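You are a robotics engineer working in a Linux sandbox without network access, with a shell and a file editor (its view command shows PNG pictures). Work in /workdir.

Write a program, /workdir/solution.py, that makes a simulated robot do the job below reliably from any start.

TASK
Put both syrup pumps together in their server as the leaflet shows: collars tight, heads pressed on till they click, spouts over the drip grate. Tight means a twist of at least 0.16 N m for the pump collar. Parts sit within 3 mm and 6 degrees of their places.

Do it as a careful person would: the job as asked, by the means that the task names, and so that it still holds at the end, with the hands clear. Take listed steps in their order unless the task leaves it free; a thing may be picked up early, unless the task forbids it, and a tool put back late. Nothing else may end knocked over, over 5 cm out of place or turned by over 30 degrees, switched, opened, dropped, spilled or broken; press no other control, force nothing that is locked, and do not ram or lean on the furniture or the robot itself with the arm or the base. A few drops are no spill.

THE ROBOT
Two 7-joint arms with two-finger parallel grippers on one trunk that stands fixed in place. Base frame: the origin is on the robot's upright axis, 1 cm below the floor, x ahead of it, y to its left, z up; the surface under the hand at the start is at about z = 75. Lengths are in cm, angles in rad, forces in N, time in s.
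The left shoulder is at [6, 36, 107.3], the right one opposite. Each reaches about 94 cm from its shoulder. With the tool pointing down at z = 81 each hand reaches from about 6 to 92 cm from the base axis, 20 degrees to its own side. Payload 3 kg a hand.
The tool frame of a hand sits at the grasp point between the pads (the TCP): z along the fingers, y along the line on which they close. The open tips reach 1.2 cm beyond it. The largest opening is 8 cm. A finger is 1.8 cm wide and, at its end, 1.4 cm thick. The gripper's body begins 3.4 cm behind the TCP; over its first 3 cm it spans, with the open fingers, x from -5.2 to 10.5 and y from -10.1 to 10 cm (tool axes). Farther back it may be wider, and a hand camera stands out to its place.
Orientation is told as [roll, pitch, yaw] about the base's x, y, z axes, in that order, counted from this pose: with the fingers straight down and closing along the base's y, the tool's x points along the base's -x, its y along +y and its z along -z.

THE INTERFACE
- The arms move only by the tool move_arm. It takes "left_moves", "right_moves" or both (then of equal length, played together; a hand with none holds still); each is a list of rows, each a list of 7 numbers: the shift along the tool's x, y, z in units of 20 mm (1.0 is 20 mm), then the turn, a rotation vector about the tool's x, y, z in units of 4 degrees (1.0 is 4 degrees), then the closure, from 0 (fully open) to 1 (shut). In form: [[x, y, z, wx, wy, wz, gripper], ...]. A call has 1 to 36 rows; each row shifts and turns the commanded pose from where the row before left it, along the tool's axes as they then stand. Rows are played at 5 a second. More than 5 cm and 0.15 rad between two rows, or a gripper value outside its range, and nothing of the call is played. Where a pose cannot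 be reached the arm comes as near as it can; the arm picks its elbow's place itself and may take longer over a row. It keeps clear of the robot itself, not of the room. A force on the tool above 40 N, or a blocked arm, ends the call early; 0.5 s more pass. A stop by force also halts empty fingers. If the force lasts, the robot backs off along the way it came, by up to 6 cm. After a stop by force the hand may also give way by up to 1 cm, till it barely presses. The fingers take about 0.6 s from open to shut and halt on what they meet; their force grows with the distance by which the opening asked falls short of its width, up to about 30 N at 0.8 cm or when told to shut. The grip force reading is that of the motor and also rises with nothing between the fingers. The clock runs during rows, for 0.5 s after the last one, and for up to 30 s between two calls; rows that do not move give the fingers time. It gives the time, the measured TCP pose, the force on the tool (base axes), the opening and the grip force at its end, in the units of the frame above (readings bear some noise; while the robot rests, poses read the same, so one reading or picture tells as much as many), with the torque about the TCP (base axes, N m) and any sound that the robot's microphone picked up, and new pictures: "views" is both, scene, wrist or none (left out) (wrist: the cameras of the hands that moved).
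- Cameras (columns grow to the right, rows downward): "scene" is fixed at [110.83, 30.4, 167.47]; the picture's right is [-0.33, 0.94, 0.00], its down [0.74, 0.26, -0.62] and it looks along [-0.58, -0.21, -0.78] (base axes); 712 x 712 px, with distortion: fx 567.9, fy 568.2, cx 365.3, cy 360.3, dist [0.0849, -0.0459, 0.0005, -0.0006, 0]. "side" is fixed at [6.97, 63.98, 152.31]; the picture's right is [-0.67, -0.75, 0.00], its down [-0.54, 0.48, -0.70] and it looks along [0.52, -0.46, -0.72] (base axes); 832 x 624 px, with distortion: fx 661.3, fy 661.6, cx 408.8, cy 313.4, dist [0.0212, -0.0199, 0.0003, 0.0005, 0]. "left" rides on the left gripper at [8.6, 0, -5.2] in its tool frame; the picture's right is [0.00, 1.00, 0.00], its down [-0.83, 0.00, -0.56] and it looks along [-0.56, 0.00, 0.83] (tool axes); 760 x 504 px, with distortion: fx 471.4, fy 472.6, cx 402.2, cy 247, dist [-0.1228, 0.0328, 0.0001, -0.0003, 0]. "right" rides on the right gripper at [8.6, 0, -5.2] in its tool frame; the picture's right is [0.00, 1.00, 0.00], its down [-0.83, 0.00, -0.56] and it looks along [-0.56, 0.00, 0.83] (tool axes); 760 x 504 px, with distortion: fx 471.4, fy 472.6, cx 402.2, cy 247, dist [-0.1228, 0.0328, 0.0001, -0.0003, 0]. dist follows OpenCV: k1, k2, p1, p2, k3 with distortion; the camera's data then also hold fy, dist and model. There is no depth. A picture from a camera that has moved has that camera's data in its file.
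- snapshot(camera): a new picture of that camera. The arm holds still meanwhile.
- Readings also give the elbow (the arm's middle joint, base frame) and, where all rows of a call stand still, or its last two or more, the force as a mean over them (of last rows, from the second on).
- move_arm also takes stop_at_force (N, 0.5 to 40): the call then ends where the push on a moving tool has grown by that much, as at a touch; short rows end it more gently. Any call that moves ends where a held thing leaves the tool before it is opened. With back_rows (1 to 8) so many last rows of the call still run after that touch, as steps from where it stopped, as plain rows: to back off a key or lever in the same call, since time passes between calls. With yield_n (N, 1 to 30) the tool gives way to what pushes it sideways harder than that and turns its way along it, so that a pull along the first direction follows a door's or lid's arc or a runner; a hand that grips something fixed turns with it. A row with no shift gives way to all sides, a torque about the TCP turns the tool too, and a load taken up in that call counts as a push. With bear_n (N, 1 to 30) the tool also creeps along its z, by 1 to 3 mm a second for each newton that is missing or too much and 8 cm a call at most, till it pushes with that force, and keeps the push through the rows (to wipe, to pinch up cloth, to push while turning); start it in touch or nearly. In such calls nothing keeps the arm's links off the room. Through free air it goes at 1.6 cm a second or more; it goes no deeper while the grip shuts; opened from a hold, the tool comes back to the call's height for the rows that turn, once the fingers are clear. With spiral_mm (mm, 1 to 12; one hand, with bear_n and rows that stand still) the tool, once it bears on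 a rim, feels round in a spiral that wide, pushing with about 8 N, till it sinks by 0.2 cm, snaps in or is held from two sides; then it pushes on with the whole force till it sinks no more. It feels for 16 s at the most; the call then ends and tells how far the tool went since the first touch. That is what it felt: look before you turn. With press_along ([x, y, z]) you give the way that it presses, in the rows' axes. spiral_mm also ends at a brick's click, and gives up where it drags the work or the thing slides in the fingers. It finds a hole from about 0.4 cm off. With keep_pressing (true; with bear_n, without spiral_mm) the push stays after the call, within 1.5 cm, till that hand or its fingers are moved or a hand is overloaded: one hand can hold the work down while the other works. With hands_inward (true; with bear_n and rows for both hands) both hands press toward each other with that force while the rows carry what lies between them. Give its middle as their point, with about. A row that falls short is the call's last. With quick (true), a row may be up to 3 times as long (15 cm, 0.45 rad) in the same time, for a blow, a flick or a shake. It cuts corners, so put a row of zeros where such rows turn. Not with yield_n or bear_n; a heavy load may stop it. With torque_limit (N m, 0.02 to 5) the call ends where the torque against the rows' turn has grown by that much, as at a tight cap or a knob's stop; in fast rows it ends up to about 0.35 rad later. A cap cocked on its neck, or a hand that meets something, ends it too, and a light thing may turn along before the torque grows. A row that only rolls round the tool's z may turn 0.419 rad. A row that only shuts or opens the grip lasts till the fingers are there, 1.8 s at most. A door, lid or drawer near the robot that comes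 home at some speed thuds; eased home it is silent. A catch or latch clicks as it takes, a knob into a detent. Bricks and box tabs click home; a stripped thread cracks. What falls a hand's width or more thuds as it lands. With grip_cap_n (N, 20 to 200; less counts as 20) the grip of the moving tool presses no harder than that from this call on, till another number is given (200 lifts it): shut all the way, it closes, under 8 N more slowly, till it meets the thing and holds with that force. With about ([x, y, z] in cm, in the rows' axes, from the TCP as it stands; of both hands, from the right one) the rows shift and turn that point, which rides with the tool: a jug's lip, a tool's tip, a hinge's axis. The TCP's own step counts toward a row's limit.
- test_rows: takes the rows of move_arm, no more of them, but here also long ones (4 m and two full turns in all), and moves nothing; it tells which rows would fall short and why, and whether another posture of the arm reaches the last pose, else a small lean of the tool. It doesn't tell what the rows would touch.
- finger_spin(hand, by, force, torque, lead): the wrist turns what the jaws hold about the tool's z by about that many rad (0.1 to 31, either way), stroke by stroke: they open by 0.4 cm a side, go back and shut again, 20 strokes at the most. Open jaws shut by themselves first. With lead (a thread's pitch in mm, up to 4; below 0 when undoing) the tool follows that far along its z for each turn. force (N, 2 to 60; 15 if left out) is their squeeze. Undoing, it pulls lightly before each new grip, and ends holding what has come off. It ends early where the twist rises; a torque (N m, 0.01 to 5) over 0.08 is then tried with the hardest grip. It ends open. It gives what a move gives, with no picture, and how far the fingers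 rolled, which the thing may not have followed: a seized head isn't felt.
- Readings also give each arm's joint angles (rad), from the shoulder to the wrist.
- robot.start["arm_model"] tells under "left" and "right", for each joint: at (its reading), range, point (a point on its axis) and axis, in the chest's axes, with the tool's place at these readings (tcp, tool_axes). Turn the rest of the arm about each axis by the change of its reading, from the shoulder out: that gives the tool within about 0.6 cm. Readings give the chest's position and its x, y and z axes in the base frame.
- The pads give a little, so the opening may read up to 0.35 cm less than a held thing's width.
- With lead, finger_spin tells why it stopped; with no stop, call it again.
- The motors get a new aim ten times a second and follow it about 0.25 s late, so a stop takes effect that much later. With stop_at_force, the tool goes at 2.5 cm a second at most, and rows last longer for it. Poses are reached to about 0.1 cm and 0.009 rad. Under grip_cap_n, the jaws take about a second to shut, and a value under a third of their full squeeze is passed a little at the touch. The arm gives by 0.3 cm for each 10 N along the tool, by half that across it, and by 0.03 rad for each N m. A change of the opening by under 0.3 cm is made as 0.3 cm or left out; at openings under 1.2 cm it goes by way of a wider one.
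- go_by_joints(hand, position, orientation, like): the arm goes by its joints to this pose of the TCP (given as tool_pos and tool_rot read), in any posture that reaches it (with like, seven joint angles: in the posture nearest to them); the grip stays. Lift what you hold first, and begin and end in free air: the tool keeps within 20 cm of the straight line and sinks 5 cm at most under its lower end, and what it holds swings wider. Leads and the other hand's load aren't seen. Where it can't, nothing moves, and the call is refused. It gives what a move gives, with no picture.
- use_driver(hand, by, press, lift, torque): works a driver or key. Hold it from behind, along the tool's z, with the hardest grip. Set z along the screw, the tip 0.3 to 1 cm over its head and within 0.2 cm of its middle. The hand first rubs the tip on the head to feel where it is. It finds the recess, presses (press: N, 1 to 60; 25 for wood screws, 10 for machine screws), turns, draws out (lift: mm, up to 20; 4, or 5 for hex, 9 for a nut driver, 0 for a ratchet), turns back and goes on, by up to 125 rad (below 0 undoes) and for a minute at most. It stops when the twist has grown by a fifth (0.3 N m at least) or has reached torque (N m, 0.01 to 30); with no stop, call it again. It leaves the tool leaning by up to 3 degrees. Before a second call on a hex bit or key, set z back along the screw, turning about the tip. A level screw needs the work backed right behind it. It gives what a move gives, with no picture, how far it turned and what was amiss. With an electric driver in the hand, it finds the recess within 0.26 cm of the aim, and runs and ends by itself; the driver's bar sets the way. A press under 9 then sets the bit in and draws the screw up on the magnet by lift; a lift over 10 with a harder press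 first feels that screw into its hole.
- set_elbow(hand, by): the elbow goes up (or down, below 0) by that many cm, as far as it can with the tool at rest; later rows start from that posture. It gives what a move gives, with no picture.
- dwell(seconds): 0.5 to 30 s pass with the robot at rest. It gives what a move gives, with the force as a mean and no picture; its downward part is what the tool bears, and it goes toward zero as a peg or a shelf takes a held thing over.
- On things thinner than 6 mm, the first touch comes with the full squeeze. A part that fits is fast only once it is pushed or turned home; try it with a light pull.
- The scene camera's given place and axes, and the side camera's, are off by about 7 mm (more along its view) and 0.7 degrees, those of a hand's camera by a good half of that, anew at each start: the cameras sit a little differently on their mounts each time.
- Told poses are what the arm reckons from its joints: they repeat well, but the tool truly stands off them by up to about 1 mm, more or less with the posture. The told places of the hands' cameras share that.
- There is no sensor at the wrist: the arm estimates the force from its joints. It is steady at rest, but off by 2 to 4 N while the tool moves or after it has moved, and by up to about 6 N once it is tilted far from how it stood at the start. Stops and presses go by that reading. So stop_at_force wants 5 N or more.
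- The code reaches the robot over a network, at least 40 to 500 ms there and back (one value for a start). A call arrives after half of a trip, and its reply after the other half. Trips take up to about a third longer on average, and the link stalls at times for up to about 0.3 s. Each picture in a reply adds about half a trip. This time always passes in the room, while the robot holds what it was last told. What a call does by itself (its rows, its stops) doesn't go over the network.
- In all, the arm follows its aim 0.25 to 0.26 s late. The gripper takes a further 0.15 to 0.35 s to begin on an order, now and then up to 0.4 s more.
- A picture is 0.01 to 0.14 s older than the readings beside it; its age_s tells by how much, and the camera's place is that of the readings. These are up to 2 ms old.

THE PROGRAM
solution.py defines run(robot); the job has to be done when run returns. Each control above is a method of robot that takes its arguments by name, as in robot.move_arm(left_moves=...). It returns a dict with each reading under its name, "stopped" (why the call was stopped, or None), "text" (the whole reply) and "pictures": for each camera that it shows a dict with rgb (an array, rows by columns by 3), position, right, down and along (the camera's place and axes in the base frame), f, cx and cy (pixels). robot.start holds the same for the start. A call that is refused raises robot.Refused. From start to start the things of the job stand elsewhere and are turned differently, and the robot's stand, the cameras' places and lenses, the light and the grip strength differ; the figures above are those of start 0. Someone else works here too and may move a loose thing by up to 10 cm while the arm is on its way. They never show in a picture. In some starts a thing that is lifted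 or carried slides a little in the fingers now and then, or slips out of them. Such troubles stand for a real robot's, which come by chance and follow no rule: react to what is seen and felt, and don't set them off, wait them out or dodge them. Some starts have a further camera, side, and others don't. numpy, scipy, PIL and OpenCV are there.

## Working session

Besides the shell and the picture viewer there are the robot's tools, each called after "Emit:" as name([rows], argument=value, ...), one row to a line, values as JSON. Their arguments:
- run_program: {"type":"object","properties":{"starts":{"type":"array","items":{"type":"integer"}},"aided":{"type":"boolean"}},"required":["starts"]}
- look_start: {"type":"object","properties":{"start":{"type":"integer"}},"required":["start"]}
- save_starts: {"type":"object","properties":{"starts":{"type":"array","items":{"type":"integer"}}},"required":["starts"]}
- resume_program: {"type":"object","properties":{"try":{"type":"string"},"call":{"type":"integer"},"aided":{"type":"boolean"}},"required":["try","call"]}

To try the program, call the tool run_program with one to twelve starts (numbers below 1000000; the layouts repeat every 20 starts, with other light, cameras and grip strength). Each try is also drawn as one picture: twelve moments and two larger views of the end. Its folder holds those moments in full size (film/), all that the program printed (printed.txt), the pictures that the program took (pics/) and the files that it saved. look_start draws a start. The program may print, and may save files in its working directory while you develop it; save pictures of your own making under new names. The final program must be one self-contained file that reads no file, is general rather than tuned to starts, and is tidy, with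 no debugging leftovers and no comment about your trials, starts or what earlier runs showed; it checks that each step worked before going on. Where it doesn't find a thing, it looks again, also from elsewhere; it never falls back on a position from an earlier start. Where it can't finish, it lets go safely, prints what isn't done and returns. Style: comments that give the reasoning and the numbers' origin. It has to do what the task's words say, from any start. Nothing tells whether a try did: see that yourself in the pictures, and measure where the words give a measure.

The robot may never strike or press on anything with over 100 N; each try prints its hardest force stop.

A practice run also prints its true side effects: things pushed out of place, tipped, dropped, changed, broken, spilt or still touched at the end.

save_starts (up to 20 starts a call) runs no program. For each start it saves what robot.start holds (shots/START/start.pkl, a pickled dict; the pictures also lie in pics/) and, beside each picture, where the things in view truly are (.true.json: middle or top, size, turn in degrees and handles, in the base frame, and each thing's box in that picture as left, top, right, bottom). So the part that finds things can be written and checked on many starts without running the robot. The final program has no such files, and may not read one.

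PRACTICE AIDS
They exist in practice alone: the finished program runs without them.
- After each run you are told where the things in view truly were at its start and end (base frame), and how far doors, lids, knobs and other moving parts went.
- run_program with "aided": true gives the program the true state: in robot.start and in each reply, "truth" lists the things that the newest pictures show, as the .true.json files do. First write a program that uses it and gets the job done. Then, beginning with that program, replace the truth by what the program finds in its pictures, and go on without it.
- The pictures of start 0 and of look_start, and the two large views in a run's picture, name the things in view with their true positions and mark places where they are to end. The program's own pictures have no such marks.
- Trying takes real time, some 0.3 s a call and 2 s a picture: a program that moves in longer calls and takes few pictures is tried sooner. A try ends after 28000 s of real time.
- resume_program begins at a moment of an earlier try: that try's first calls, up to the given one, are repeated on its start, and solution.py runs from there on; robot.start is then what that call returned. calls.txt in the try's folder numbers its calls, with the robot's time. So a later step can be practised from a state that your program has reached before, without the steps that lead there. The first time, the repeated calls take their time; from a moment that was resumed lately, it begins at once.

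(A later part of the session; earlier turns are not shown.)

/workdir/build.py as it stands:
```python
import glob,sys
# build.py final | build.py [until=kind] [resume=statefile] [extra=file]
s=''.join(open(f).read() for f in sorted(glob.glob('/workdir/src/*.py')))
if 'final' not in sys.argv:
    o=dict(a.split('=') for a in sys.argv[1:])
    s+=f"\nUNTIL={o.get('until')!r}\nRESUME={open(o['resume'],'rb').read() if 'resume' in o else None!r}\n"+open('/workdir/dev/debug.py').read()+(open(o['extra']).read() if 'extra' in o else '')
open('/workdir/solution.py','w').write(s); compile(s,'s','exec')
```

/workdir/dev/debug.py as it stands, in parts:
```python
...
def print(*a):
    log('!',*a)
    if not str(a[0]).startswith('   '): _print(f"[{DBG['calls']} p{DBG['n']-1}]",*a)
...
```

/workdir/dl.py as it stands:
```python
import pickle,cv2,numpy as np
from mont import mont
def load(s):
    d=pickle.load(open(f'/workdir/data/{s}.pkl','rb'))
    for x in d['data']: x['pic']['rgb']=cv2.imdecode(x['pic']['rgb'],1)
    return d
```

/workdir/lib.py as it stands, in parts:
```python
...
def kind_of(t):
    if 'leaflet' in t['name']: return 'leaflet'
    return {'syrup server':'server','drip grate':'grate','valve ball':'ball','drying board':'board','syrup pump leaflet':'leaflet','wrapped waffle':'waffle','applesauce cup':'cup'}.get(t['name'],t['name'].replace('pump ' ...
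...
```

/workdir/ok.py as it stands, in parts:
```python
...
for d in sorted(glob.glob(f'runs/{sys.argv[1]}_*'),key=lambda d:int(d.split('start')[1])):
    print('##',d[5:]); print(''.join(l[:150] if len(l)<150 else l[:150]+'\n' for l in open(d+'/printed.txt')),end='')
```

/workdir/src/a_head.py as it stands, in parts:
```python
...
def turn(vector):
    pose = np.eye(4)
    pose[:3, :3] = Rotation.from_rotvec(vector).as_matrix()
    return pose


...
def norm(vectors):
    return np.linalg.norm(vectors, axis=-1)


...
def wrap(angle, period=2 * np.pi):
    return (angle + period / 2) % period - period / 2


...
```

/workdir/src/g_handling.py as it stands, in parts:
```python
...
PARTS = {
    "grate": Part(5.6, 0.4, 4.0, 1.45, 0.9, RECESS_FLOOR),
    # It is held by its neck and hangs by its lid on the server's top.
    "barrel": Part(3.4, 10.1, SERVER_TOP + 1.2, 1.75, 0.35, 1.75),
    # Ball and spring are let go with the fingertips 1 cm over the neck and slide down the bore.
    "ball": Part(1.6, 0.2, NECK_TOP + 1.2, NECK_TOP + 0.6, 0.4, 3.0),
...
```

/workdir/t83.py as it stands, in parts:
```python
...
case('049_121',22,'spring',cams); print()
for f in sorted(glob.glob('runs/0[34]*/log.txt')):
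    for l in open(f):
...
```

Emit:
run_program(starts=[140,141,142,143,144,145,146,147,148,149])

```text
start 140: the program ran to its end; ended at 1337 s after 726 calls; force stops 0; side effects: none; picture: runs/058_start140/film.png
truly, at the start (base frame, cm): syrup server middle [59.6, 9.2, 80.1], turned -168.0 degrees; drip grate middle [38.2, 4.5, 75.4], turned -94.0 degrees; pump barrel middle [67.1, 34.0, 80.3], turned -98.0 degrees; valve ball middle [63.6, -32.5, 75.3], turned 148.0 degrees; pump spring middle [40.9, -26.5, 76.7], turned 114.0 degrees; pump plunger middle [69.9, -5.6, 78.9], turned -154.0 degrees; pump barrel middle [60.7, 49.0, 80.3], turned -14.0 degrees; valve ball middle [74.5, -28.8, 75.3], turned -138.0 degrees; pump spring middle [37.4, -17.0, 76.7], turned 60.0 degrees; pump plunger middle [60.4, -19.9, 79.7], turned -174.0 degrees; pump collar middle [51.8, 27.7, 75.6], turned -71.0 degrees; pump head middle [41.1, 29.0, 75.8], turned 32.0 degrees; pump collar middle [48.9, 41.5, 75.6], turned -90.0 degrees; pump head middle [45.4, 49.4, 75.8], turned -105.0 degrees; drying board middle [55.1, -13.5, 75.5], turned -84.0 degrees; syrup pump leaflet middle [88.7, -10.7, 87.7], turned -93.0 degrees
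truly, at the end (base frame, cm): syrup server middle [59.6, 9.2, 80.1], turned -168.0 degrees; drip grate middle [58.3, 15.0, 76.3], turned 12.0 degrees; pump barrel middle [65.9, 6.7, 82.1], turned -79.0 degrees; valve ball middle [65.8, 6.8, 78.3], turned 156.0 degrees; pump spring middle [66.0, 6.8, 81.9], turned 107.0 degrees; pump plunger middle [65.9, 6.7, 88.6], turned -157.0 degrees; pump barrel middle [54.9, 4.5, 82.1], turned -79.0 degrees; valve ball middle [54.8, 4.4, 78.3], turned -133.0 degrees; pump spring middle [54.9, 4.4, 81.9], turned 55.0 degrees; pump plunger middle [54.9, 4.5, 88.6], turned -177.0 degrees; pump collar middle [65.9, 6.7, 87.2], turned -90.0 degrees; pump head middle [54.1, 8.6, 93.1], turned -169.0 degrees; pump collar middle [54.9, 4.5, 87.2], turned -95.0 degrees; pump head middle [65.1, 10.8, 93.1], turned -168.0 degrees; breakfast box right front ear middle [43.3, -66.7, 74.6], turned to -0.0 degrees (shut 90.0, open 0.0); breakfast box right side middle [43.4, -78.5, 74.6], turned to 0.0 degrees (shut 90.0, open 0.0)
truly, parts that move: breakfast box inner wall turns from 90 (shut) to 0 (open) degrees: 0 at the start, 0 to 0 on the way, 0 at the end; breakfast box right front ear turns from 90 (shut) to 0 (open) degrees: -0 at the start, -0 to -0 on the way, -0 at the end; breakfast box right side turns from 90 (shut) to 0 (open) degrees: 0 at the start, 0 to 0 on the way, 0 at the end; breakfast box wall top turns from 90 (shut) to 0 (open) degrees: -0 at the start, -0 to -0 on the way, -0 at the end
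barrel: the server is not seen where it was
Both pumps are put together.

start 141: the program ran to its end; ended at 1568 s after 721 calls; force stops 0; side effects: none; picture: runs/058_start141/film.png
truly, at the start (base frame, cm): syrup server middle [53.6, 6.7, 79.8], turned 93.0 degrees; drip grate middle [35.1, 8.1, 75.1], turned 70.0 degrees; pump barrel middle [34.1, 46.4, 80.0], turned 24.0 degrees; valve ball middle [31.4, -5.4, 75.0], turned 52.0 degrees; pump spring middle [62.5, -17.8, 76.4], turned -129.0 degrees; pump plunger middle [53.1, -33.5, 78.6], turned 148.0 degrees; pump barrel middle [48.2, 49.2, 80.0], turned -179.0 degrees; valve ball middle [35.2, -11.2, 75.0], turned 72.0 degrees; pump spring middle [61.7, -13.0, 76.4], turned -155.0 degrees; pump plunger middle [55.8, -27.7, 78.6], turned -22.0 degrees; pump collar middle [50.8, 28.1, 75.3], turned -139.0 degrees; pump head middle [28.2, 28.1, 75.5], turned 3.0 degrees; pump collar middle [38.9, 34.1, 75.3], turned -116.0 degrees; pump head middle [67.7, 47.5, 75.5], turned -26.0 degrees; drying board middle [48.2, -15.8, 75.2], turned -91.0 degrees
truly, at the end (base frame, cm): syrup server middle [53.6, 6.7, 79.8], turned 93.0 degrees; drip grate middle [59.5, 7.0, 76.0], turned 93.0 degrees; pump barrel middle [49.6, 12.1, 81.8], turned 2.0 degrees; pump plunger middle [49.5, 12.1, 88.3], turned 148.0 degrees; pump barrel middle [50.2, 0.9, 81.8], turned -178.0 degrees; pump plunger middle [50.2, 0.9, 88.2], turned -18.0 degrees; pump collar middle [50.2, 0.9, 86.9], turned -166.0 degrees; pump head middle [53.7, 12.2, 92.6], turned 91.0 degrees; pump collar middle [49.6, 12.1, 86.9], turned -114.0 degrees; pump head middle [54.4, 1.2, 92.7], turned 93.0 degrees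; breakfast box right side middle [33.2, -75.9, 74.3], turned to 0.0 degrees (shut 90.0, open 0.0); breakfast box right front ear middle [33.4, -64.2, 74.3], turned to -0.0 degrees (shut 90.0, open 0.0); breakfast box right back ear middle [33.0, -87.5, 74.3], turned to 0.0 degrees (shut 90.0, open 0.0); breakfast box middle [44.3, -76.1, 74.3], turned 179.0 degrees; breakfast box front wall middle [44.5, -64.5, 74.3], turned to -0.0 degrees (shut 90.0, open 0.0)
truly, parts that move: breakfast box right side turns from 90 (shut) to 0 (open) degrees: 0 at the start, 0 to 0 on the way, 0 at the end; breakfast box right front ear turns from 90 (shut) to 0 (open) degrees: -0 at the start, -0 to -0 on the way, -0 at the end; breakfast box left front ear turns from 90 (shut) to 0 (open) degrees: -0 at the start, -0 to -0 on the way, -0 at the end; breakfast box wall top turns from 90 (shut) to 0 (open) degrees: -0 at the start, -0 to -0 on the way, -0 at the end; breakfast box inner wall turns from 90 (shut) to 0 (open) degrees: 0 at the start, 0 to 0 on the way, 0 at the end; breakfast box right back ear turns from 90 (shut) to 0 (open) degrees: 0 at the start, 0 to 0 on the way, 0 at the end; breakfast box front wall turns from 90 (shut) to 0 (open) degrees: -0 at the start, -0 to -0 on the way, -0 at the end
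Both pumps are put together.

start 142: the program ran to its end; ended at 1456 s after 755 calls; force stops 0; side effects: none; picture: runs/058_start142/film.png
truly, at the start (base frame, cm): syrup server middle [49.6, 10.2, 78.9], turned 94.0 degrees; drip grate middle [28.2, 21.3, 74.2], turned -72.0 degrees; pump barrel middle [57.4, 31.2, 79.1], turned 84.0 degrees; valve ball middle [25.4, 5.7, 74.1], turned -14.0 degrees; pump spring middle [34.6, -10.1, 75.5], turned 36.0 degrees; pump plunger middle [30.7, -0.5, 77.7], turned -21.0 degrees; pump barrel middle [42.0, 48.4, 79.1], turned 134.0 degrees; valve ball middle [29.6, -21.1, 74.1], turned 7.0 degrees; pump spring middle [37.3, -15.6, 74.4], turned -74.0 degrees; pump plunger middle [33.1, 7.2, 77.7], turned -106.0 degrees; pump collar middle [43.6, 29.7, 74.4], turned 152.0 degrees; pump head middle [29.1, 35.8, 74.6], turned 89.0 degrees; pump collar middle [72.1, 45.7, 74.4], turned -28.0 degrees; pump head middle [26.1, 55.9, 74.6], turned 167.0 degrees; syrup pump leaflet middle [75.5, -15.9, 86.5], turned -88.0 degrees; drying board middle [51.1, -17.1, 74.3], turned -75.0 degrees
truly, at the end (base frame, cm): syrup server middle [49.6, 10.2, 78.9], turned 94.0 degrees; drip grate middle [55.4, 10.5, 75.1], turned 94.0 degrees; pump barrel middle [46.2, 4.4, 80.9], turned 93.0 degrees; valve ball middle [45.6, 15.5, 77.1], turned 0.0 degrees; pump spring middle [46.3, 4.4, 80.7], turned 39.0 degrees; pump plunger middle [45.5, 15.5, 87.4], turned -17.0 degrees; pump barrel middle [45.5, 15.5, 80.9], turned 93.0 degrees; valve ball middle [46.2, 4.3, 77.1], turned -5.0 degrees; pump spring middle [45.6, 15.6, 80.7], turned -90.0 degrees; pump plunger middle [46.3, 4.4, 87.4], turned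 -103.0 degrees; pump collar middle [45.5, 15.5, 86.0], turned 124.0 degrees; pump head middle [49.6, 15.9, 91.9], turned 95.0 degrees; pump collar middle [46.2, 4.4, 86.0], turned -25.0 degrees; pump head middle [50.6, 4.7, 91.7], turned 95.0 degrees; breakfast box right side middle [30.9, -75.3, 73.4], turned to 0.0 degrees (shut 90.0, open 0.0); breakfast box right front ear middle [30.9, -63.6, 73.4], turned to -0.0 degrees (shut 90.0, open 0.0)
truly, parts that move: breakfast box left front ear turns from 90 (shut) to 0 (open) degrees: -0 at the start, -0 to -0 on the way, -0 at the end; breakfast box inner wall turns from 90 (shut) to 0 (open) degrees: 0 at the start, 0 to 0 on the way, 0 at the end; breakfast box right side turns from 90 (shut) to 0 (open) degrees: 0 at the start, 0 to 0 on the way, 0 at the end; breakfast box right front ear turns from 90 (shut) to 0 (open) degrees: -0 at the start, -0 to -0 on the way, -0 at the end
grate: the grate is not seen where it was
grate: the grate was put down to be taken anew
Both pumps are put together.

start 143: the program ran to its end; ended at 1314 s after 748 calls; force stops 0; side effects: none; picture: runs/058_start143/film.png
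truly, at the start (base frame, cm): syrup server middle [65.1, -4.3, 80.1], turned -99.0 degrees; drip grate middle [45.2, -11.0, 75.4], turned -73.0 degrees; pump barrel middle [73.5, 18.0, 80.3], turned -141.0 degrees; valve ball middle [63.7, -50.3, 75.3], turned -4.0 degrees; pump spring middle [75.2, -41.2, 76.7], turned 130.0 degrees; pump plunger middle [47.0, -25.4, 78.9], turned -152.0 degrees; pump barrel middle [85.5, 32.9, 80.3], turned 165.0 degrees; valve ball middle [53.6, -47.9, 75.3], turned -160.0 degrees; pump spring middle [70.4, -34.7, 77.5], turned -107.0 degrees; pump plunger middle [58.5, -38.3, 79.7], turned -110.0 degrees; pump collar middle [58.4, 31.5, 75.6], turned -157.0 degrees; pump head middle [56.6, 16.3, 75.9], turned 139.0 degrees; pump collar middle [46.3, 10.7, 75.6], turned -38.0 degrees; pump head middle [45.8, 37.7, 75.9], turned 113.0 degrees; drying board middle [61.2, -33.3, 75.5], turned -100.0 degrees; applesauce cup middle [51.1, -62.7, 76.2], turned -92.0 degrees
truly, at the end (base frame, cm): syrup server middle [65.1, -4.3, 80.1], turned -99.0 degrees; drip grate middle [59.4, -3.4, 76.3], turned 81.0 degrees; pump barrel middle [69.7, 0.7, 82.1], turned 171.0 degrees; valve ball middle [69.7, 0.6, 78.3], turned 17.0 degrees; pump spring middle [67.9, -10.4, 81.9], turned 135.0 degrees; pump plunger middle [68.0, -10.4, 88.6], turned -149.0 degrees; pump barrel middle [68.0, -10.4, 82.1], turned 170.0 degrees; valve ball middle [67.9, -10.5, 78.3], turned -150.0 degrees; pump spring middle [69.7, 0.5, 82.0], turned -101.0 degrees; pump plunger middle [69.7, 0.7, 88.6], turned -105.0 degrees; pump collar middle [68.0, -10.4, 87.2], turned -149.0 degrees; pump head middle [65.5, 1.3, 93.1], turned -98.0 degrees; pump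 collar middle [69.7, 0.7, 87.2], turned -33.0 degrees; pump head middle [63.8, -9.7, 93.0], turned -100.0 degrees
collar: the collar is no longer between the fingers
Both pumps are put together.

start 144: the program ran to its end; ended at 1239 s after 686 calls; force stops 0; side effects: none; picture: runs/058_start144/film.png
truly, at the start (base frame, cm): syrup server middle [59.4, 17.3, 79.1], turned -89.0 degrees; drip grate middle [38.7, 14.3, 74.4], turned -88.0 degrees; pump barrel middle [77.1, 32.0, 79.3], turned 112.0 degrees; valve ball middle [49.9, -23.0, 74.3], turned -10.0 degrees; pump spring middle [40.5, -7.3, 75.8], turned 67.0 degrees; pump plunger middle [68.7, -10.3, 78.7], turned -34.0 degrees; pump barrel middle [74.5, 47.6, 79.3], turned 125.0 degrees; valve ball middle [38.3, -18.4, 74.3], turned -167.0 degrees; pump spring middle [61.3, 1.4, 75.8], turned -58.0 degrees; pump plunger middle [67.6, -15.1, 78.7], turned 174.0 degrees; pump collar middle [49.2, 34.4, 74.6], turned 53.0 degrees; pump head middle [39.5, 38.2, 74.9], turned -13.0 degrees; pump collar middle [64.1, 42.1, 74.6], turned 1.0 degrees; pump head middle [49.3, 51.9, 74.9], turned 76.0 degrees; drying board middle [65.9, -12.4, 74.5], turned -99.0 degrees
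truly, at the end (base frame, cm): syrup server middle [59.4, 17.3, 79.1], turned -89.0 degrees; drip grate middle [53.5, 17.2, 75.3], turned -88.0 degrees; pump barrel middle [63.0, 22.9, 81.1], turned 91.0 degrees; valve ball middle [63.0, 22.9, 77.3], turned 1.0 degrees; pump spring middle [63.0, 23.0, 81.0], turned 67.0 degrees; pump plunger middle [63.0, 22.9, 87.6], turned -35.0 degrees; pump barrel middle [63.3, 11.8, 81.1], turned 90.0 degrees; valve ball middle [63.2, 11.8, 77.3], turned 155.0 degrees; pump spring middle [63.3, 11.8, 81.0], turned -57.0 degrees; pump plunger middle [63.2, 11.8, 87.6], turned 173.0 degrees; pump collar middle [63.3, 11.8, 86.3], turned 53.0 degrees; pump head middle [59.0, 11.6, 92.1], turned -88.0 degrees; pump collar middle [63.0, 22.9, 86.3], turned 0.0 degrees; pump head middle [58.8, 22.8, 92.1], turned -89.0 degrees; breakfast box right side middle [42.8, -72.7, 73.7], turned to 0.0 degrees (shut 90.0, open 0.0)
truly, parts that move: breakfast box inner wall turns from 90 (shut) to 0 (open) degrees: 0 at the start, 0 to 0 on the way, 0 at the end; breakfast box wall top turns from 90 (shut) to 0 (open) degrees: -0 at the start, -0 to -0 on the way, -0 at the end; breakfast box front wall turns from 90 (shut) to 0 (open) degrees: -0 at the start, -0 to -0 on the way, -0 at the end; breakfast box right side turns from 90 (shut) to 0 (open) degrees: 0 at the start, 0 to 0 on the way, 0 at the end; breakfast box right front ear turns from 90 (shut) to 0 (open) degrees: -0 at the start, -0 to -0 on the way, -0 at the end
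Both pumps are put together.

start 145: the program ran to its end; ended at 1395 s after 739 calls; force stops 0; side effects: none; picture: runs/058_start145/film.png
truly, at the start (base frame, cm): syrup server middle [61.3, -1.3, 80.0], turned 101.0 degrees; drip grate middle [41.3, 1.0, 75.3], turned -101.0 degrees; pump barrel middle [60.2, 24.7, 80.2], turned 124.0 degrees; valve ball middle [44.3, -22.4, 75.2], turned 102.0 degrees; pump spring middle [72.9, -42.4, 76.6], turned 176.0 degrees; pump plunger middle [49.7, -43.5, 75.4], turned -172.0 degrees; pump barrel middle [61.8, 38.6, 80.2], turned -40.0 degrees; valve ball middle [43.8, -27.3, 75.2], turned -14.0 degrees; pump spring middle [77.3, -12.4, 76.6], turned 61.0 degrees; pump plunger middle [78.7, -5.3, 78.8], turned -179.0 degrees; pump collar middle [73.7, 39.7, 75.5], turned -9.0 degrees; pump head middle [42.9, 22.3, 75.7], turned 115.0 degrees; pump collar middle [49.8, 39.8, 75.5], turned 71.0 degrees; pump head middle [40.6, 40.2, 75.7], turned 151.0 degrees; drying board middle [62.8, -27.1, 75.4], turned -89.0 degrees; syrup pump leaflet middle [92.7, -23.6, 87.7], turned -87.0 degrees
truly, at the end (base frame, cm): syrup server middle [61.3, -1.3, 80.0], turned 101.0 degrees; drip grate middle [67.0, -0.1, 76.2], turned -79.0 degrees; pump barrel middle [58.8, -7.5, 82.0], turned 100.0 degrees; valve ball middle [58.7, -7.5, 78.2], turned 103.0 degrees; pump spring middle [58.7, -7.5, 81.8], turned 172.0 degrees; pump plunger middle [56.5, 3.5, 88.5], turned -80.0 degrees; pump barrel middle [56.6, 3.5, 82.0], turned -80.0 degrees; valve ball middle [56.6, 3.5, 78.2], turned -8.0 degrees; pump spring middle [56.6, 3.4, 81.8], turned 60.0 degrees; pump plunger middle [58.8,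 -7.5, 88.5], turned 176.0 degrees; pump collar middle [58.8, -7.5, 87.1], turned -14.0 degrees; pump head middle [62.9, -6.7, 92.9], turned 101.0 degrees; pump collar middle [56.6, 3.5, 87.1], turned 81.0 degrees; pump head middle [60.6, 4.3, 92.9], turned 101.0 degrees
truly, parts that move: breakfast box right front ear turns from 90 (shut) to 0 (open) degrees: -0 at the start, -0 to -0 on the way, -0 at the end
spring: the plunger is not seen where it was
Both pumps are put together.

start 146: the program ran to its end; ended at 1288 s after 713 calls; force stops 0; side effects: none; picture: runs/058_start146/film.png
truly, at the start (base frame, cm): syrup server middle [49.1, 16.6, 79.2], turned -91.0 degrees; drip grate middle [29.7, 7.6, 74.5], turned -66.0 degrees; pump barrel middle [46.4, 37.3, 79.4], turned 70.0 degrees; valve ball middle [52.7, -0.6, 74.4], turned 15.0 degrees; pump spring middle [65.5, -8.6, 75.9], turned 30.0 degrees; pump plunger middle [63.4, 12.3, 78.0], turned -21.0 degrees; pump barrel middle [61.3, 51.4, 79.4], turned -137.0 degrees; valve ball middle [28.0, -12.3, 74.4], turned 16.0 degrees; pump spring middle [50.4, -13.6, 76.7], turned 129.0 degrees; pump plunger middle [44.3, -2.7, 78.0], turned 90.0 degrees; pump collar middle [30.1, 47.7, 74.7], turned -135.0 degrees; pump head middle [31.7, 28.5, 75.0], turned -146.0 degrees; pump collar middle [71.5, 36.6, 74.7], turned 29.0 degrees; pump head middle [45.4, 51.8, 75.0], turned -35.0 degrees; syrup pump leaflet middle [80.0, -0.3, 86.9], turned -94.0 degrees; drying board middle [46.9, -17.8, 74.6], turned -97.0 degrees
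truly, at the end (base frame, cm): syrup server middle [49.1, 16.6, 79.2], turned -91.0 degrees; drip grate middle [43.1, 16.7, 75.4], turned -91.0 degrees; pump barrel middle [52.7, 10.9, 81.2], turned 88.0 degrees; valve ball middle [52.7, 11.0, 77.4], turned -17.0 degrees; pump spring middle [52.9, 22.1, 81.1], turned 30.0 degrees; pump plunger middle [52.6, 10.9, 87.7], turned -24.0 degrees; pump barrel middle [52.9, 22.1, 81.2], turned 178.0 degrees; valve ball middle [52.9, 22.1, 77.4], turned -1.0 degrees; pump spring middle [52.6, 10.9, 81.1], turned 127.0 degrees; pump plunger middle [52.9, 22.0, 87.7], turned 45.0 degrees; pump collar middle [52.7, 10.9, 86.4], turned -122.0 degrees; pump head middle [48.5, 10.9, 92.2], turned -91.0 degrees; pump collar middle [52.9, 22.1, 86.4], turned 28.0 degrees; pump head middle [48.7, 22.1, 92.2], turned -91.0 degrees; breakfast box right side middle [32.5, -74.1, 73.8], turned to 0.0 degrees (shut 90.0, open 0.0); breakfast box right front ear middle [32.6, -62.3, 73.8], turned to -0.0 degrees (shut 90.0, open 0.0)
truly, parts that move: breakfast box inner wall turns from 90 (shut) to 0 (open) degrees: 0 at the start, 0 to 0 on the way, 0 at the end; breakfast box left front ear turns from 90 (shut) to 0 (open) degrees: -0 at the start, -0 to -0 on the way, -0 at the end; breakfast box right side turns from 90 (shut) to 0 (open) degrees: 0 at the start, 0 to 0 on the way, 0 at the end; breakfast box right front ear turns from 90 (shut) to 0 (open) degrees: -0 at the start, -0 to -0 on the way, -0 at the end; breakfast box front wall turns from 90 (shut) to 0 (open) degrees: -0 at the start, -0 to -0 on the way, -0 at the end; breakfast box wall top turns from 90 (shut) to 0 (open) degrees: -0 at the start, -0 to -0 on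 the way, -0 at the end
barrel: the plunger is not seen where it was
collar: the collar is not seen where it was
Both pumps are put together.

start 147: the program ran to its end; ended at 1335 s after 724 calls; force stops 0; side effects: none; picture: runs/058_start147/film.png
truly, at the start (base frame, cm): syrup server middle [54.1, 4.2, 80.2], turned -92.0 degrees; drip grate middle [35.4, 0.0, 75.5], turned -96.0 degrees; pump barrel middle [69.9, 23.5, 80.4], turned 108.0 degrees; valve ball middle [50.7, -35.2, 75.4], turned 172.0 degrees; pump spring middle [44.2, -11.5, 76.9], turned -167.0 degrees; pump plunger middle [58.4, -24.7, 79.8], turned 88.0 degrees; pump barrel middle [72.8, 38.2, 80.4], turned 152.0 degrees; valve ball middle [52.3, -39.1, 75.4], turned -140.0 degrees; pump spring middle [63.6, -36.2, 75.7], turned -158.0 degrees; pump plunger middle [35.1, -30.9, 79.0], turned -130.0 degrees; pump collar middle [72.1, -0.9, 75.7], turned -170.0 degrees; pump head middle [46.5, 32.3, 76.0], turned 157.0 degrees; pump collar middle [56.8, 23.9, 75.7], turned -17.0 degrees; pump head middle [36.4, 33.6, 76.0], turned 14.0 degrees; drying board middle [54.3, -24.3, 75.6], turned -97.0 degrees
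truly, at the end (base frame, cm): syrup server middle [54.1, 4.2, 80.2], turned -92.0 degrees; drip grate middle [48.3, 4.5, 76.4], turned -92.0 degrees; pump barrel middle [58.0, 9.7, 82.2], turned 87.0 degrees; valve ball middle [57.6, -1.5, 78.4], turned 177.0 degrees; pump spring middle [57.9, 9.8, 82.1], turned -170.0 degrees; pump plunger middle [58.0, 9.7, 88.7], turned 84.0 degrees; pump barrel middle [57.6, -1.5, 82.2], turned 177.0 degrees; valve ball middle [57.9, 9.7, 78.4], turned -131.0 degrees; pump spring middle [57.5, -1.4, 82.1], turned -82.0 degrees; pump plunger middle [57.5, -1.5, 88.7], turned -135.0 degrees; pump collar middle [57.6, -1.5, 87.4], turned -172.0 degrees; pump head middle [53.8, 9.9, 93.2], turned -92.0 degrees; pump collar middle [58.0, 9.7, 87.4], turned -20.0 degrees; pump head middle [53.4, -1.3, 93.2], turned -93.0 degrees; breakfast box right front ear middle [37.2, -72.4, 74.8], turned to -0.0 degrees (shut 90.0, open 0.0); breakfast box right side middle [36.8, -84.1, 74.8], turned to 0.0 degrees (shut 90.0, open 0.0)
truly, parts that move: breakfast box right front ear turns from 90 (shut) to 0 (open) degrees: -0 at the start, -0 to -0 on the way, -0 at the end; breakfast box right side turns from 90 (shut) to 0 (open) degrees: 0 at the start, 0 to 0 on the way, 0 at the end
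Both pumps are put together.

start 148: the program ran to its end; ended at 1523 s after 753 calls; force stops 0; side effects: none; picture: runs/058_start148/film.png
truly, at the start (base frame, cm): syrup server middle [57.0, -6.7, 79.5], turned -83.0 degrees; drip grate middle [38.3, -4.9, 74.8], turned -98.0 degrees; pump barrel middle [71.7, 14.2, 79.7], turned 175.0 degrees; valve ball middle [66.3, -26.0, 75.5], turned -103.0 degrees; pump spring middle [75.8, -35.1, 76.1], turned 175.0 degrees; pump plunger middle [44.2, -18.3, 78.3], turned 104.0 degrees; pump barrel middle [69.0, 28.2, 79.7], turned -89.0 degrees; valve ball middle [45.7, -43.0, 74.7], turned 112.0 degrees; pump spring middle [75.9, -4.4, 76.1], turned 38.0 degrees; pump plunger middle [73.1, -10.0, 78.3], turned -160.0 degrees; pump collar middle [48.3, 17.3, 75.0], turned -175.0 degrees; pump head middle [38.4, 13.0, 75.2], turned -100.0 degrees; pump collar middle [30.4, 27.0, 75.0], turned 69.0 degrees; pump head middle [51.1, 32.5, 75.2], turned -147.0 degrees; drying board middle [59.2, -33.5, 74.9], turned -78.0 degrees
truly, at the end (base frame, cm): syrup server middle [57.0, -6.7, 79.5], turned -84.0 degrees; drip grate middle [51.1, -7.4, 75.7], turned -84.0 degrees; pump barrel middle [61.4, -11.8, 81.5], turned -175.0 degrees; valve ball middle [61.3, -11.8, 77.7], turned -94.0 degrees; pump spring middle [60.1, -0.8, 81.3], turned -178.0 degrees; pump plunger middle [60.1, -0.7, 88.0], turned 108.0 degrees; pump barrel middle [60.1, -0.7, 81.5], turned -85.0 degrees; valve ball middle [60.2, -0.7, 77.7], turned 106.0 degrees; pump spring middle [61.4, -11.9, 81.3], turned 43.0 degrees; pump plunger middle [61.3, -11.8, 88.0], turned -155.0 degrees; pump collar middle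 [60.1, -0.7, 86.6], turned -169.0 degrees; pump head middle [57.2, -12.3, 92.5], turned -83.0 degrees; pump collar middle [61.4, -11.8, 86.6], turned 79.0 degrees; pump head middle [56.0, -1.2, 92.5], turned -84.0 degrees
ball: the plunger is not seen where it was
spring: the plunger is not seen where it was
head: the head is no longer between the fingers
head: the head was pushed, so that the head can be taken
Both pumps are put together.

start 149: the program ran to its end; ended at 1236 s after 713 calls; force stops 0; side effects: none; picture: runs/058_start149/film.png
truly, at the start (base frame, cm): syrup server middle [61.3, 14.4, 78.9], turned -92.0 degrees; drip grate middle [43.8, 14.4, 74.2], turned -92.0 degrees; pump barrel middle [78.0, 41.3, 79.1], turned -87.0 degrees; valve ball middle [65.5, -20.9, 74.9], turned 35.0 degrees; pump spring middle [51.1, -11.0, 75.5], turned -34.0 degrees; pump plunger middle [65.9, -1.8, 77.7], turned -131.0 degrees; pump barrel middle [63.1, 54.0, 79.1], turned -89.0 degrees; valve ball middle [67.0, -9.8, 74.9], turned -90.0 degrees; pump spring middle [52.5, -2.4, 75.5], turned -88.0 degrees; pump plunger middle [46.1, -6.6, 77.7], turned 26.0 degrees; pump collar middle [68.8, 33.7, 74.4], turned 89.0 degrees; pump head middle [46.5, 35.5, 74.7], turned 122.0 degrees; pump collar middle [58.8, 37.0, 74.4], turned -81.0 degrees; pump head middle [51.2, 46.0, 74.7], turned 108.0 degrees; drying board middle [63.7, -14.3, 74.3], turned -87.0 degrees
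truly, at the end (base frame, cm): syrup server middle [61.4, 14.4, 78.9], turned -92.0 degrees; drip grate middle [55.4, 14.6, 75.1], turned 88.0 degrees; pump barrel middle [65.3, 19.8, 80.9], turned -93.0 degrees; valve ball middle [64.9, 8.7, 77.1], turned 39.0 degrees; pump spring middle [65.3, 19.9, 80.7], turned -42.0 degrees; pump plunger middle [64.8, 8.6, 87.4], turned -133.0 degrees; pump barrel middle [64.9, 8.7, 80.9], turned -93.0 degrees; valve ball middle [65.3, 19.9, 77.1], turned -63.0 degrees; pump spring middle [64.9, 8.7, 80.7], turned -91.0 degrees; pump plunger middle [65.2, 19.8, 87.4], turned 24.0 degrees; pump collar middle [65.3, 19.8, 86.0], turned 87.0 degrees; pump head middle [60.7, 8.8, 91.9], turned -92.0 degrees; pump collar middle [64.9, 8.7, 86.0], turned -85.0 degrees; pump head middle [61.0, 19.9, 91.9], turned -92.0 degrees
truly, parts that move: breakfast box inner wall turns from 90 (shut) to 0 (open) degrees: 0 at the start, 0 to 0 on the way, 0 at the end; breakfast box right front ear turns from 90 (shut) to 0 (open) degrees: -0 at the start, -0 to -0 on the way, -0 at the end
Both pumps are put together.
```

```bash
cd /workdir && cp -r src src_bak9 && cat > t94.py <<'E'
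from lib import *
import sys
rows=[]
for d in sorted(sum([glob.glob(f'runs/{p}_*') for p in sys.argv[1:]],[])):
    if 'Both pumps' not in open(d+'/printed.txt').read(): continue
    fs=sorted(glob.glob(d+'/p*.pkl'))
    if not fs: continue
    T={}
    for f in fs[-2:]:
        for t in pickle.load(open(f,'rb'))['truth']: T[t['name'],tuple(np.round(t['centre']))]=t
    T=list(T.values()); s=[t for t in T if t['name']=='syrup server'][0]; R=turn(Z*np.radians(s['yaw']))[:3,:3]; o=[]
    for t in T:
        k=kind_of(t); p=(np.array(t['centre'])-s['centre'])@R
        ex={'grate':(0,-5.9,-3.8),'barrel':(5.6,3.7,2),'plunger':(5.6,3.7,8.5),'collar':(5.6,3.7,7.15),'head':(5.6,-.5,13),'ball':(5.6,3.7,-1.8),'spring':(5.6,3.7,1.85)}.get(k)
        if ex:
            e=p-np.array(ex)*(np.sign(p[0]),1,1); rows.append((k,e,t['tilt']))
            if k=='head': o.append(f"{e} t{t['tilt']} y{np.degrees(wrap(np.radians(t['yaw']-s['yaw']))):.0f}")
    L=[l.split() for l in open(d+'/log.txt') if ' pick head' in l]
    print(d[5:].replace('start',''),int(s['yaw']),*o,[l[4][0]+l[l.index('lean')+1] for l in L])
for k in PARTS:
    E=np.array([e for a,e,_ in rows if a==k])
    if len(E): print(k,len(E),E.mean(0),E.std(0),np.sort(norm(E))[-4:],max(t for a,_,t in rows if a==k))
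E
python3 t94.py 041 042 048 049 | cut -c1-150
```

```text
041_100 -168 [-0.04 -0.04  0.  ] t0 y-1 [ 0.   -0.08  0.  ] t0 y0 ['r0.0', 'l0.2']
041_102 94 [ 0.08  0.   -0.  ] t0 y1 [ 0.06  0.09 -0.1 ] t1 y0 ['l0.4', 'l0.6']
041_103 -99 [-0.09  0.    0.  ] t1 y0 [-0.06  0.06  0.  ] t1 y0 ['r0.0', 'r0.2']
041_104 -89 [-0.01  0.1   0.  ] t1 y0 [-0.01 -0.    0.  ] t0 y0 ['l0.2', 'l0.2']
041_105 101 [-0.01 -0.04  0.  ] t0 y0 [0.03 0.12 0.  ] t1 y0 ['r0.0', 'l0.2']
041_106 -91 [ 0.01 -0.   -0.1 ] t0 y0 [0.11 0.1  0.  ] t0 y0 ['l0.2', 'r0.2']
041_107 -92 [-0.09  0.   -0.  ] t0 y0 [-0.08 -0.01 -0.  ] t0 y-1 ['r0.0', 'r0.2']
041_108 -84 [-0.09 -0.11  0.  ] t0 y0 [-0.02  0.01  0.  ] t1 y1 ['r0.0', 'l0.2']
041_109 -92 [-0.08 -0.11 -0.  ] t1 y-1 [ 0.01  0.   -0.  ] t1 y0 ['l0.2', 'r0.0']
042_110 -112 [-0.04  0.05  0.1 ] t1 y-1 [-0.03  0.06  0.  ] t0 y0 ['r0.0', 'l0.4']
042_111 -65 [ 0.07 -0.01  0.1 ] t1 y1 [-0.13 -0.07  0.  ] t0 y-1 ['l0.2', 'l0.4']
042_112 -94 [-0.09  0.1  -0.  ] t0 y-1 [ 0.05 -0.01 -0.  ] t1 y1 ['r0.0', 'l0.2']
042_115 -111 [ 0.02 -0.03  0.  ] t0 y0 [-0.04 -0.04  0.  ] t1 y-1 ['r0.2', 'l0.2']
042_118 177 [0.03 0.09 0.  ] t1 y0 [-0.08  0.    0.  ] t0 y0 ['l0.0', 'l0.2']
042_119 175 [0.02 0.01 0.  ] t0 y-1 [0.06 0.09 0.  ] t1 y1 ['l0.4', 'l0.4']
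048_101 93 [0.09 0.1  0.  ] t0 y1 [-0.03 -0.01 -0.1 ] t0 y0 ['l0.0', 'l0.6']
048_114 -84 [ 0.02 -0.02  0.  ] t0 y0 [0.08 0.   0.  ] t1 y1 ['r0.0', 'l0.2']
048_116 -91 [0.01 0.   0.  ] t0 y0 [ 0.01 -0.    0.  ] t1 y0 ['r0.0', 'l0.2', 'l0.0']
048_117 -99 [-0.01  0.12  0.  ] t1 y1 [ 0.05 -0.02  0.  ] t1 y0 ['r0.0', 'l0.2', 'l0.8', 'r0.8', 'r0.0', 'r0.2', 'r0.8', 'l0.2']
049_120 -168 [0.08 0.04 0.  ] t0 y0 [ 0.   -0.08  0.  ] t0 y0 ['r0.0', 'l0.2']
049_122 94 [ 0.08  0.   -0.  ] t1 y1 [ 0.06  0.09 -0.  ] t1 y0 ['l0.4', 'l0.6']
049_123 -99 [-0.01  0.12  0.  ] t1 y0 [-0.06  0.06  0.  ] t1 y0 ['r0.0', 'r0.2']
049_124 -89 [-0.01  0.    0.  ] t1 y1 [-0.01 -0.    0.  ] t1 y0 ['l0.2', 'l0.4']
049_125 101 [-0.01 -0.04  0.  ] t0 y0 [0.01 0.02 0.  ] t0 y1 ['r0.0', 'l0.2']
049_126 -91 [ 0.01 -0.    0.  ] t1 y0 [0.01 0.   0.  ] t0 y0 ['l0.2', 'r0.2']
049_127 -92 [ 0.01  0.   -0.  ] t1 y0 [ 0.02 -0.   -0.  ] t0 y-1 ['r0.0', 'r0.2']
049_128 -84 [ 0.02 -0.02  0.  ] t0 y0 [-0.02  0.01  0.1 ] t1 y1 ['r0.0', 'r0.0', 'l0.2']
049_129 -92 [ 0.02 -0.   -0.  ] t1 y0 [ 0.01  0.   -0.  ] t1 y0 ['l0.2', 'r0.0']
grate 28 [0.03 0.01 0.  ] [0.07 0.07 0.  ] [0.13 0.14 0.14 0.15] 0
barrel 56 [-0.  0. -0.] [0.05 0.05 0.  ] [0.12 0.12 0.12 0.16] 0
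ball 56 [ 0.01 -0.    0.01] [0.07 0.06 0.03] [0.15 0.15 0.16 0.17] 167
spring 55 [-0.01 -0.02 -0.  ] [0.07 0.07 0.05] [0.17 0.17 0.17 0.25] 180
plunger 56 [ 0.   -0.02 -0.  ] [0.05 0.06 0.02] [0.12 0.12 0.12 0.15] 1
collar 56 [-0.  0. -0.] [0.05 0.05 0.05] [0.13 0.13 0.13 0.17] 0
head 56 [0.   0.01 0.  ] [0.05 0.06 0.03] [0.14 0.14 0.14 0.15] 1
```

View /workdir/runs/058_start141/film.png

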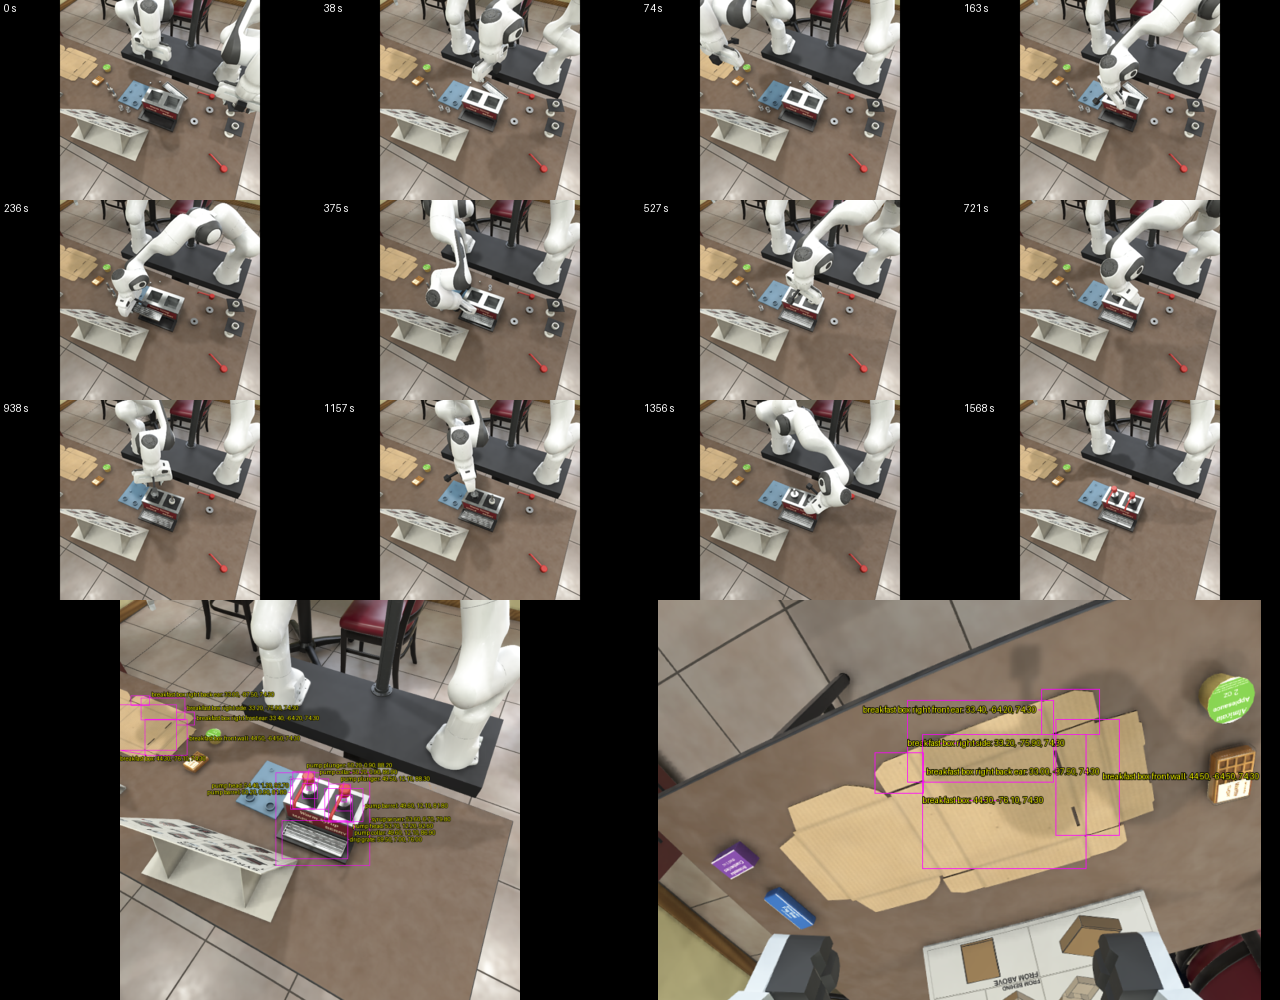

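```bash
cd /workdir && cp solution.py data/final_058.py && python3 build.py && python3 -c "import solution"
```

```text
(no output)
```

```bash
cd /workdir && ls runs | tail -3 && ls -la data/final_058.py && tail -3 solution.py | cut -c1-120 && grep -n "^UNTIL\|^RESUME" solution.py | cut -c1-80
```

```text
058_start147
058_start148
058_start149
-rw-r--r-- 1 agent agent 122864 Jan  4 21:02 data/final_058.py
def _(old,self,poses):
    q=self.reading('joint angles')[2]; old(self,poses)
    if len(poses)>9 and self.load: log('  q3',q,self.reading('joint angles')[2],(self.pose-poses[-1])[:3,3])
2448:UNTIL=None
2449:RESUME=None
```

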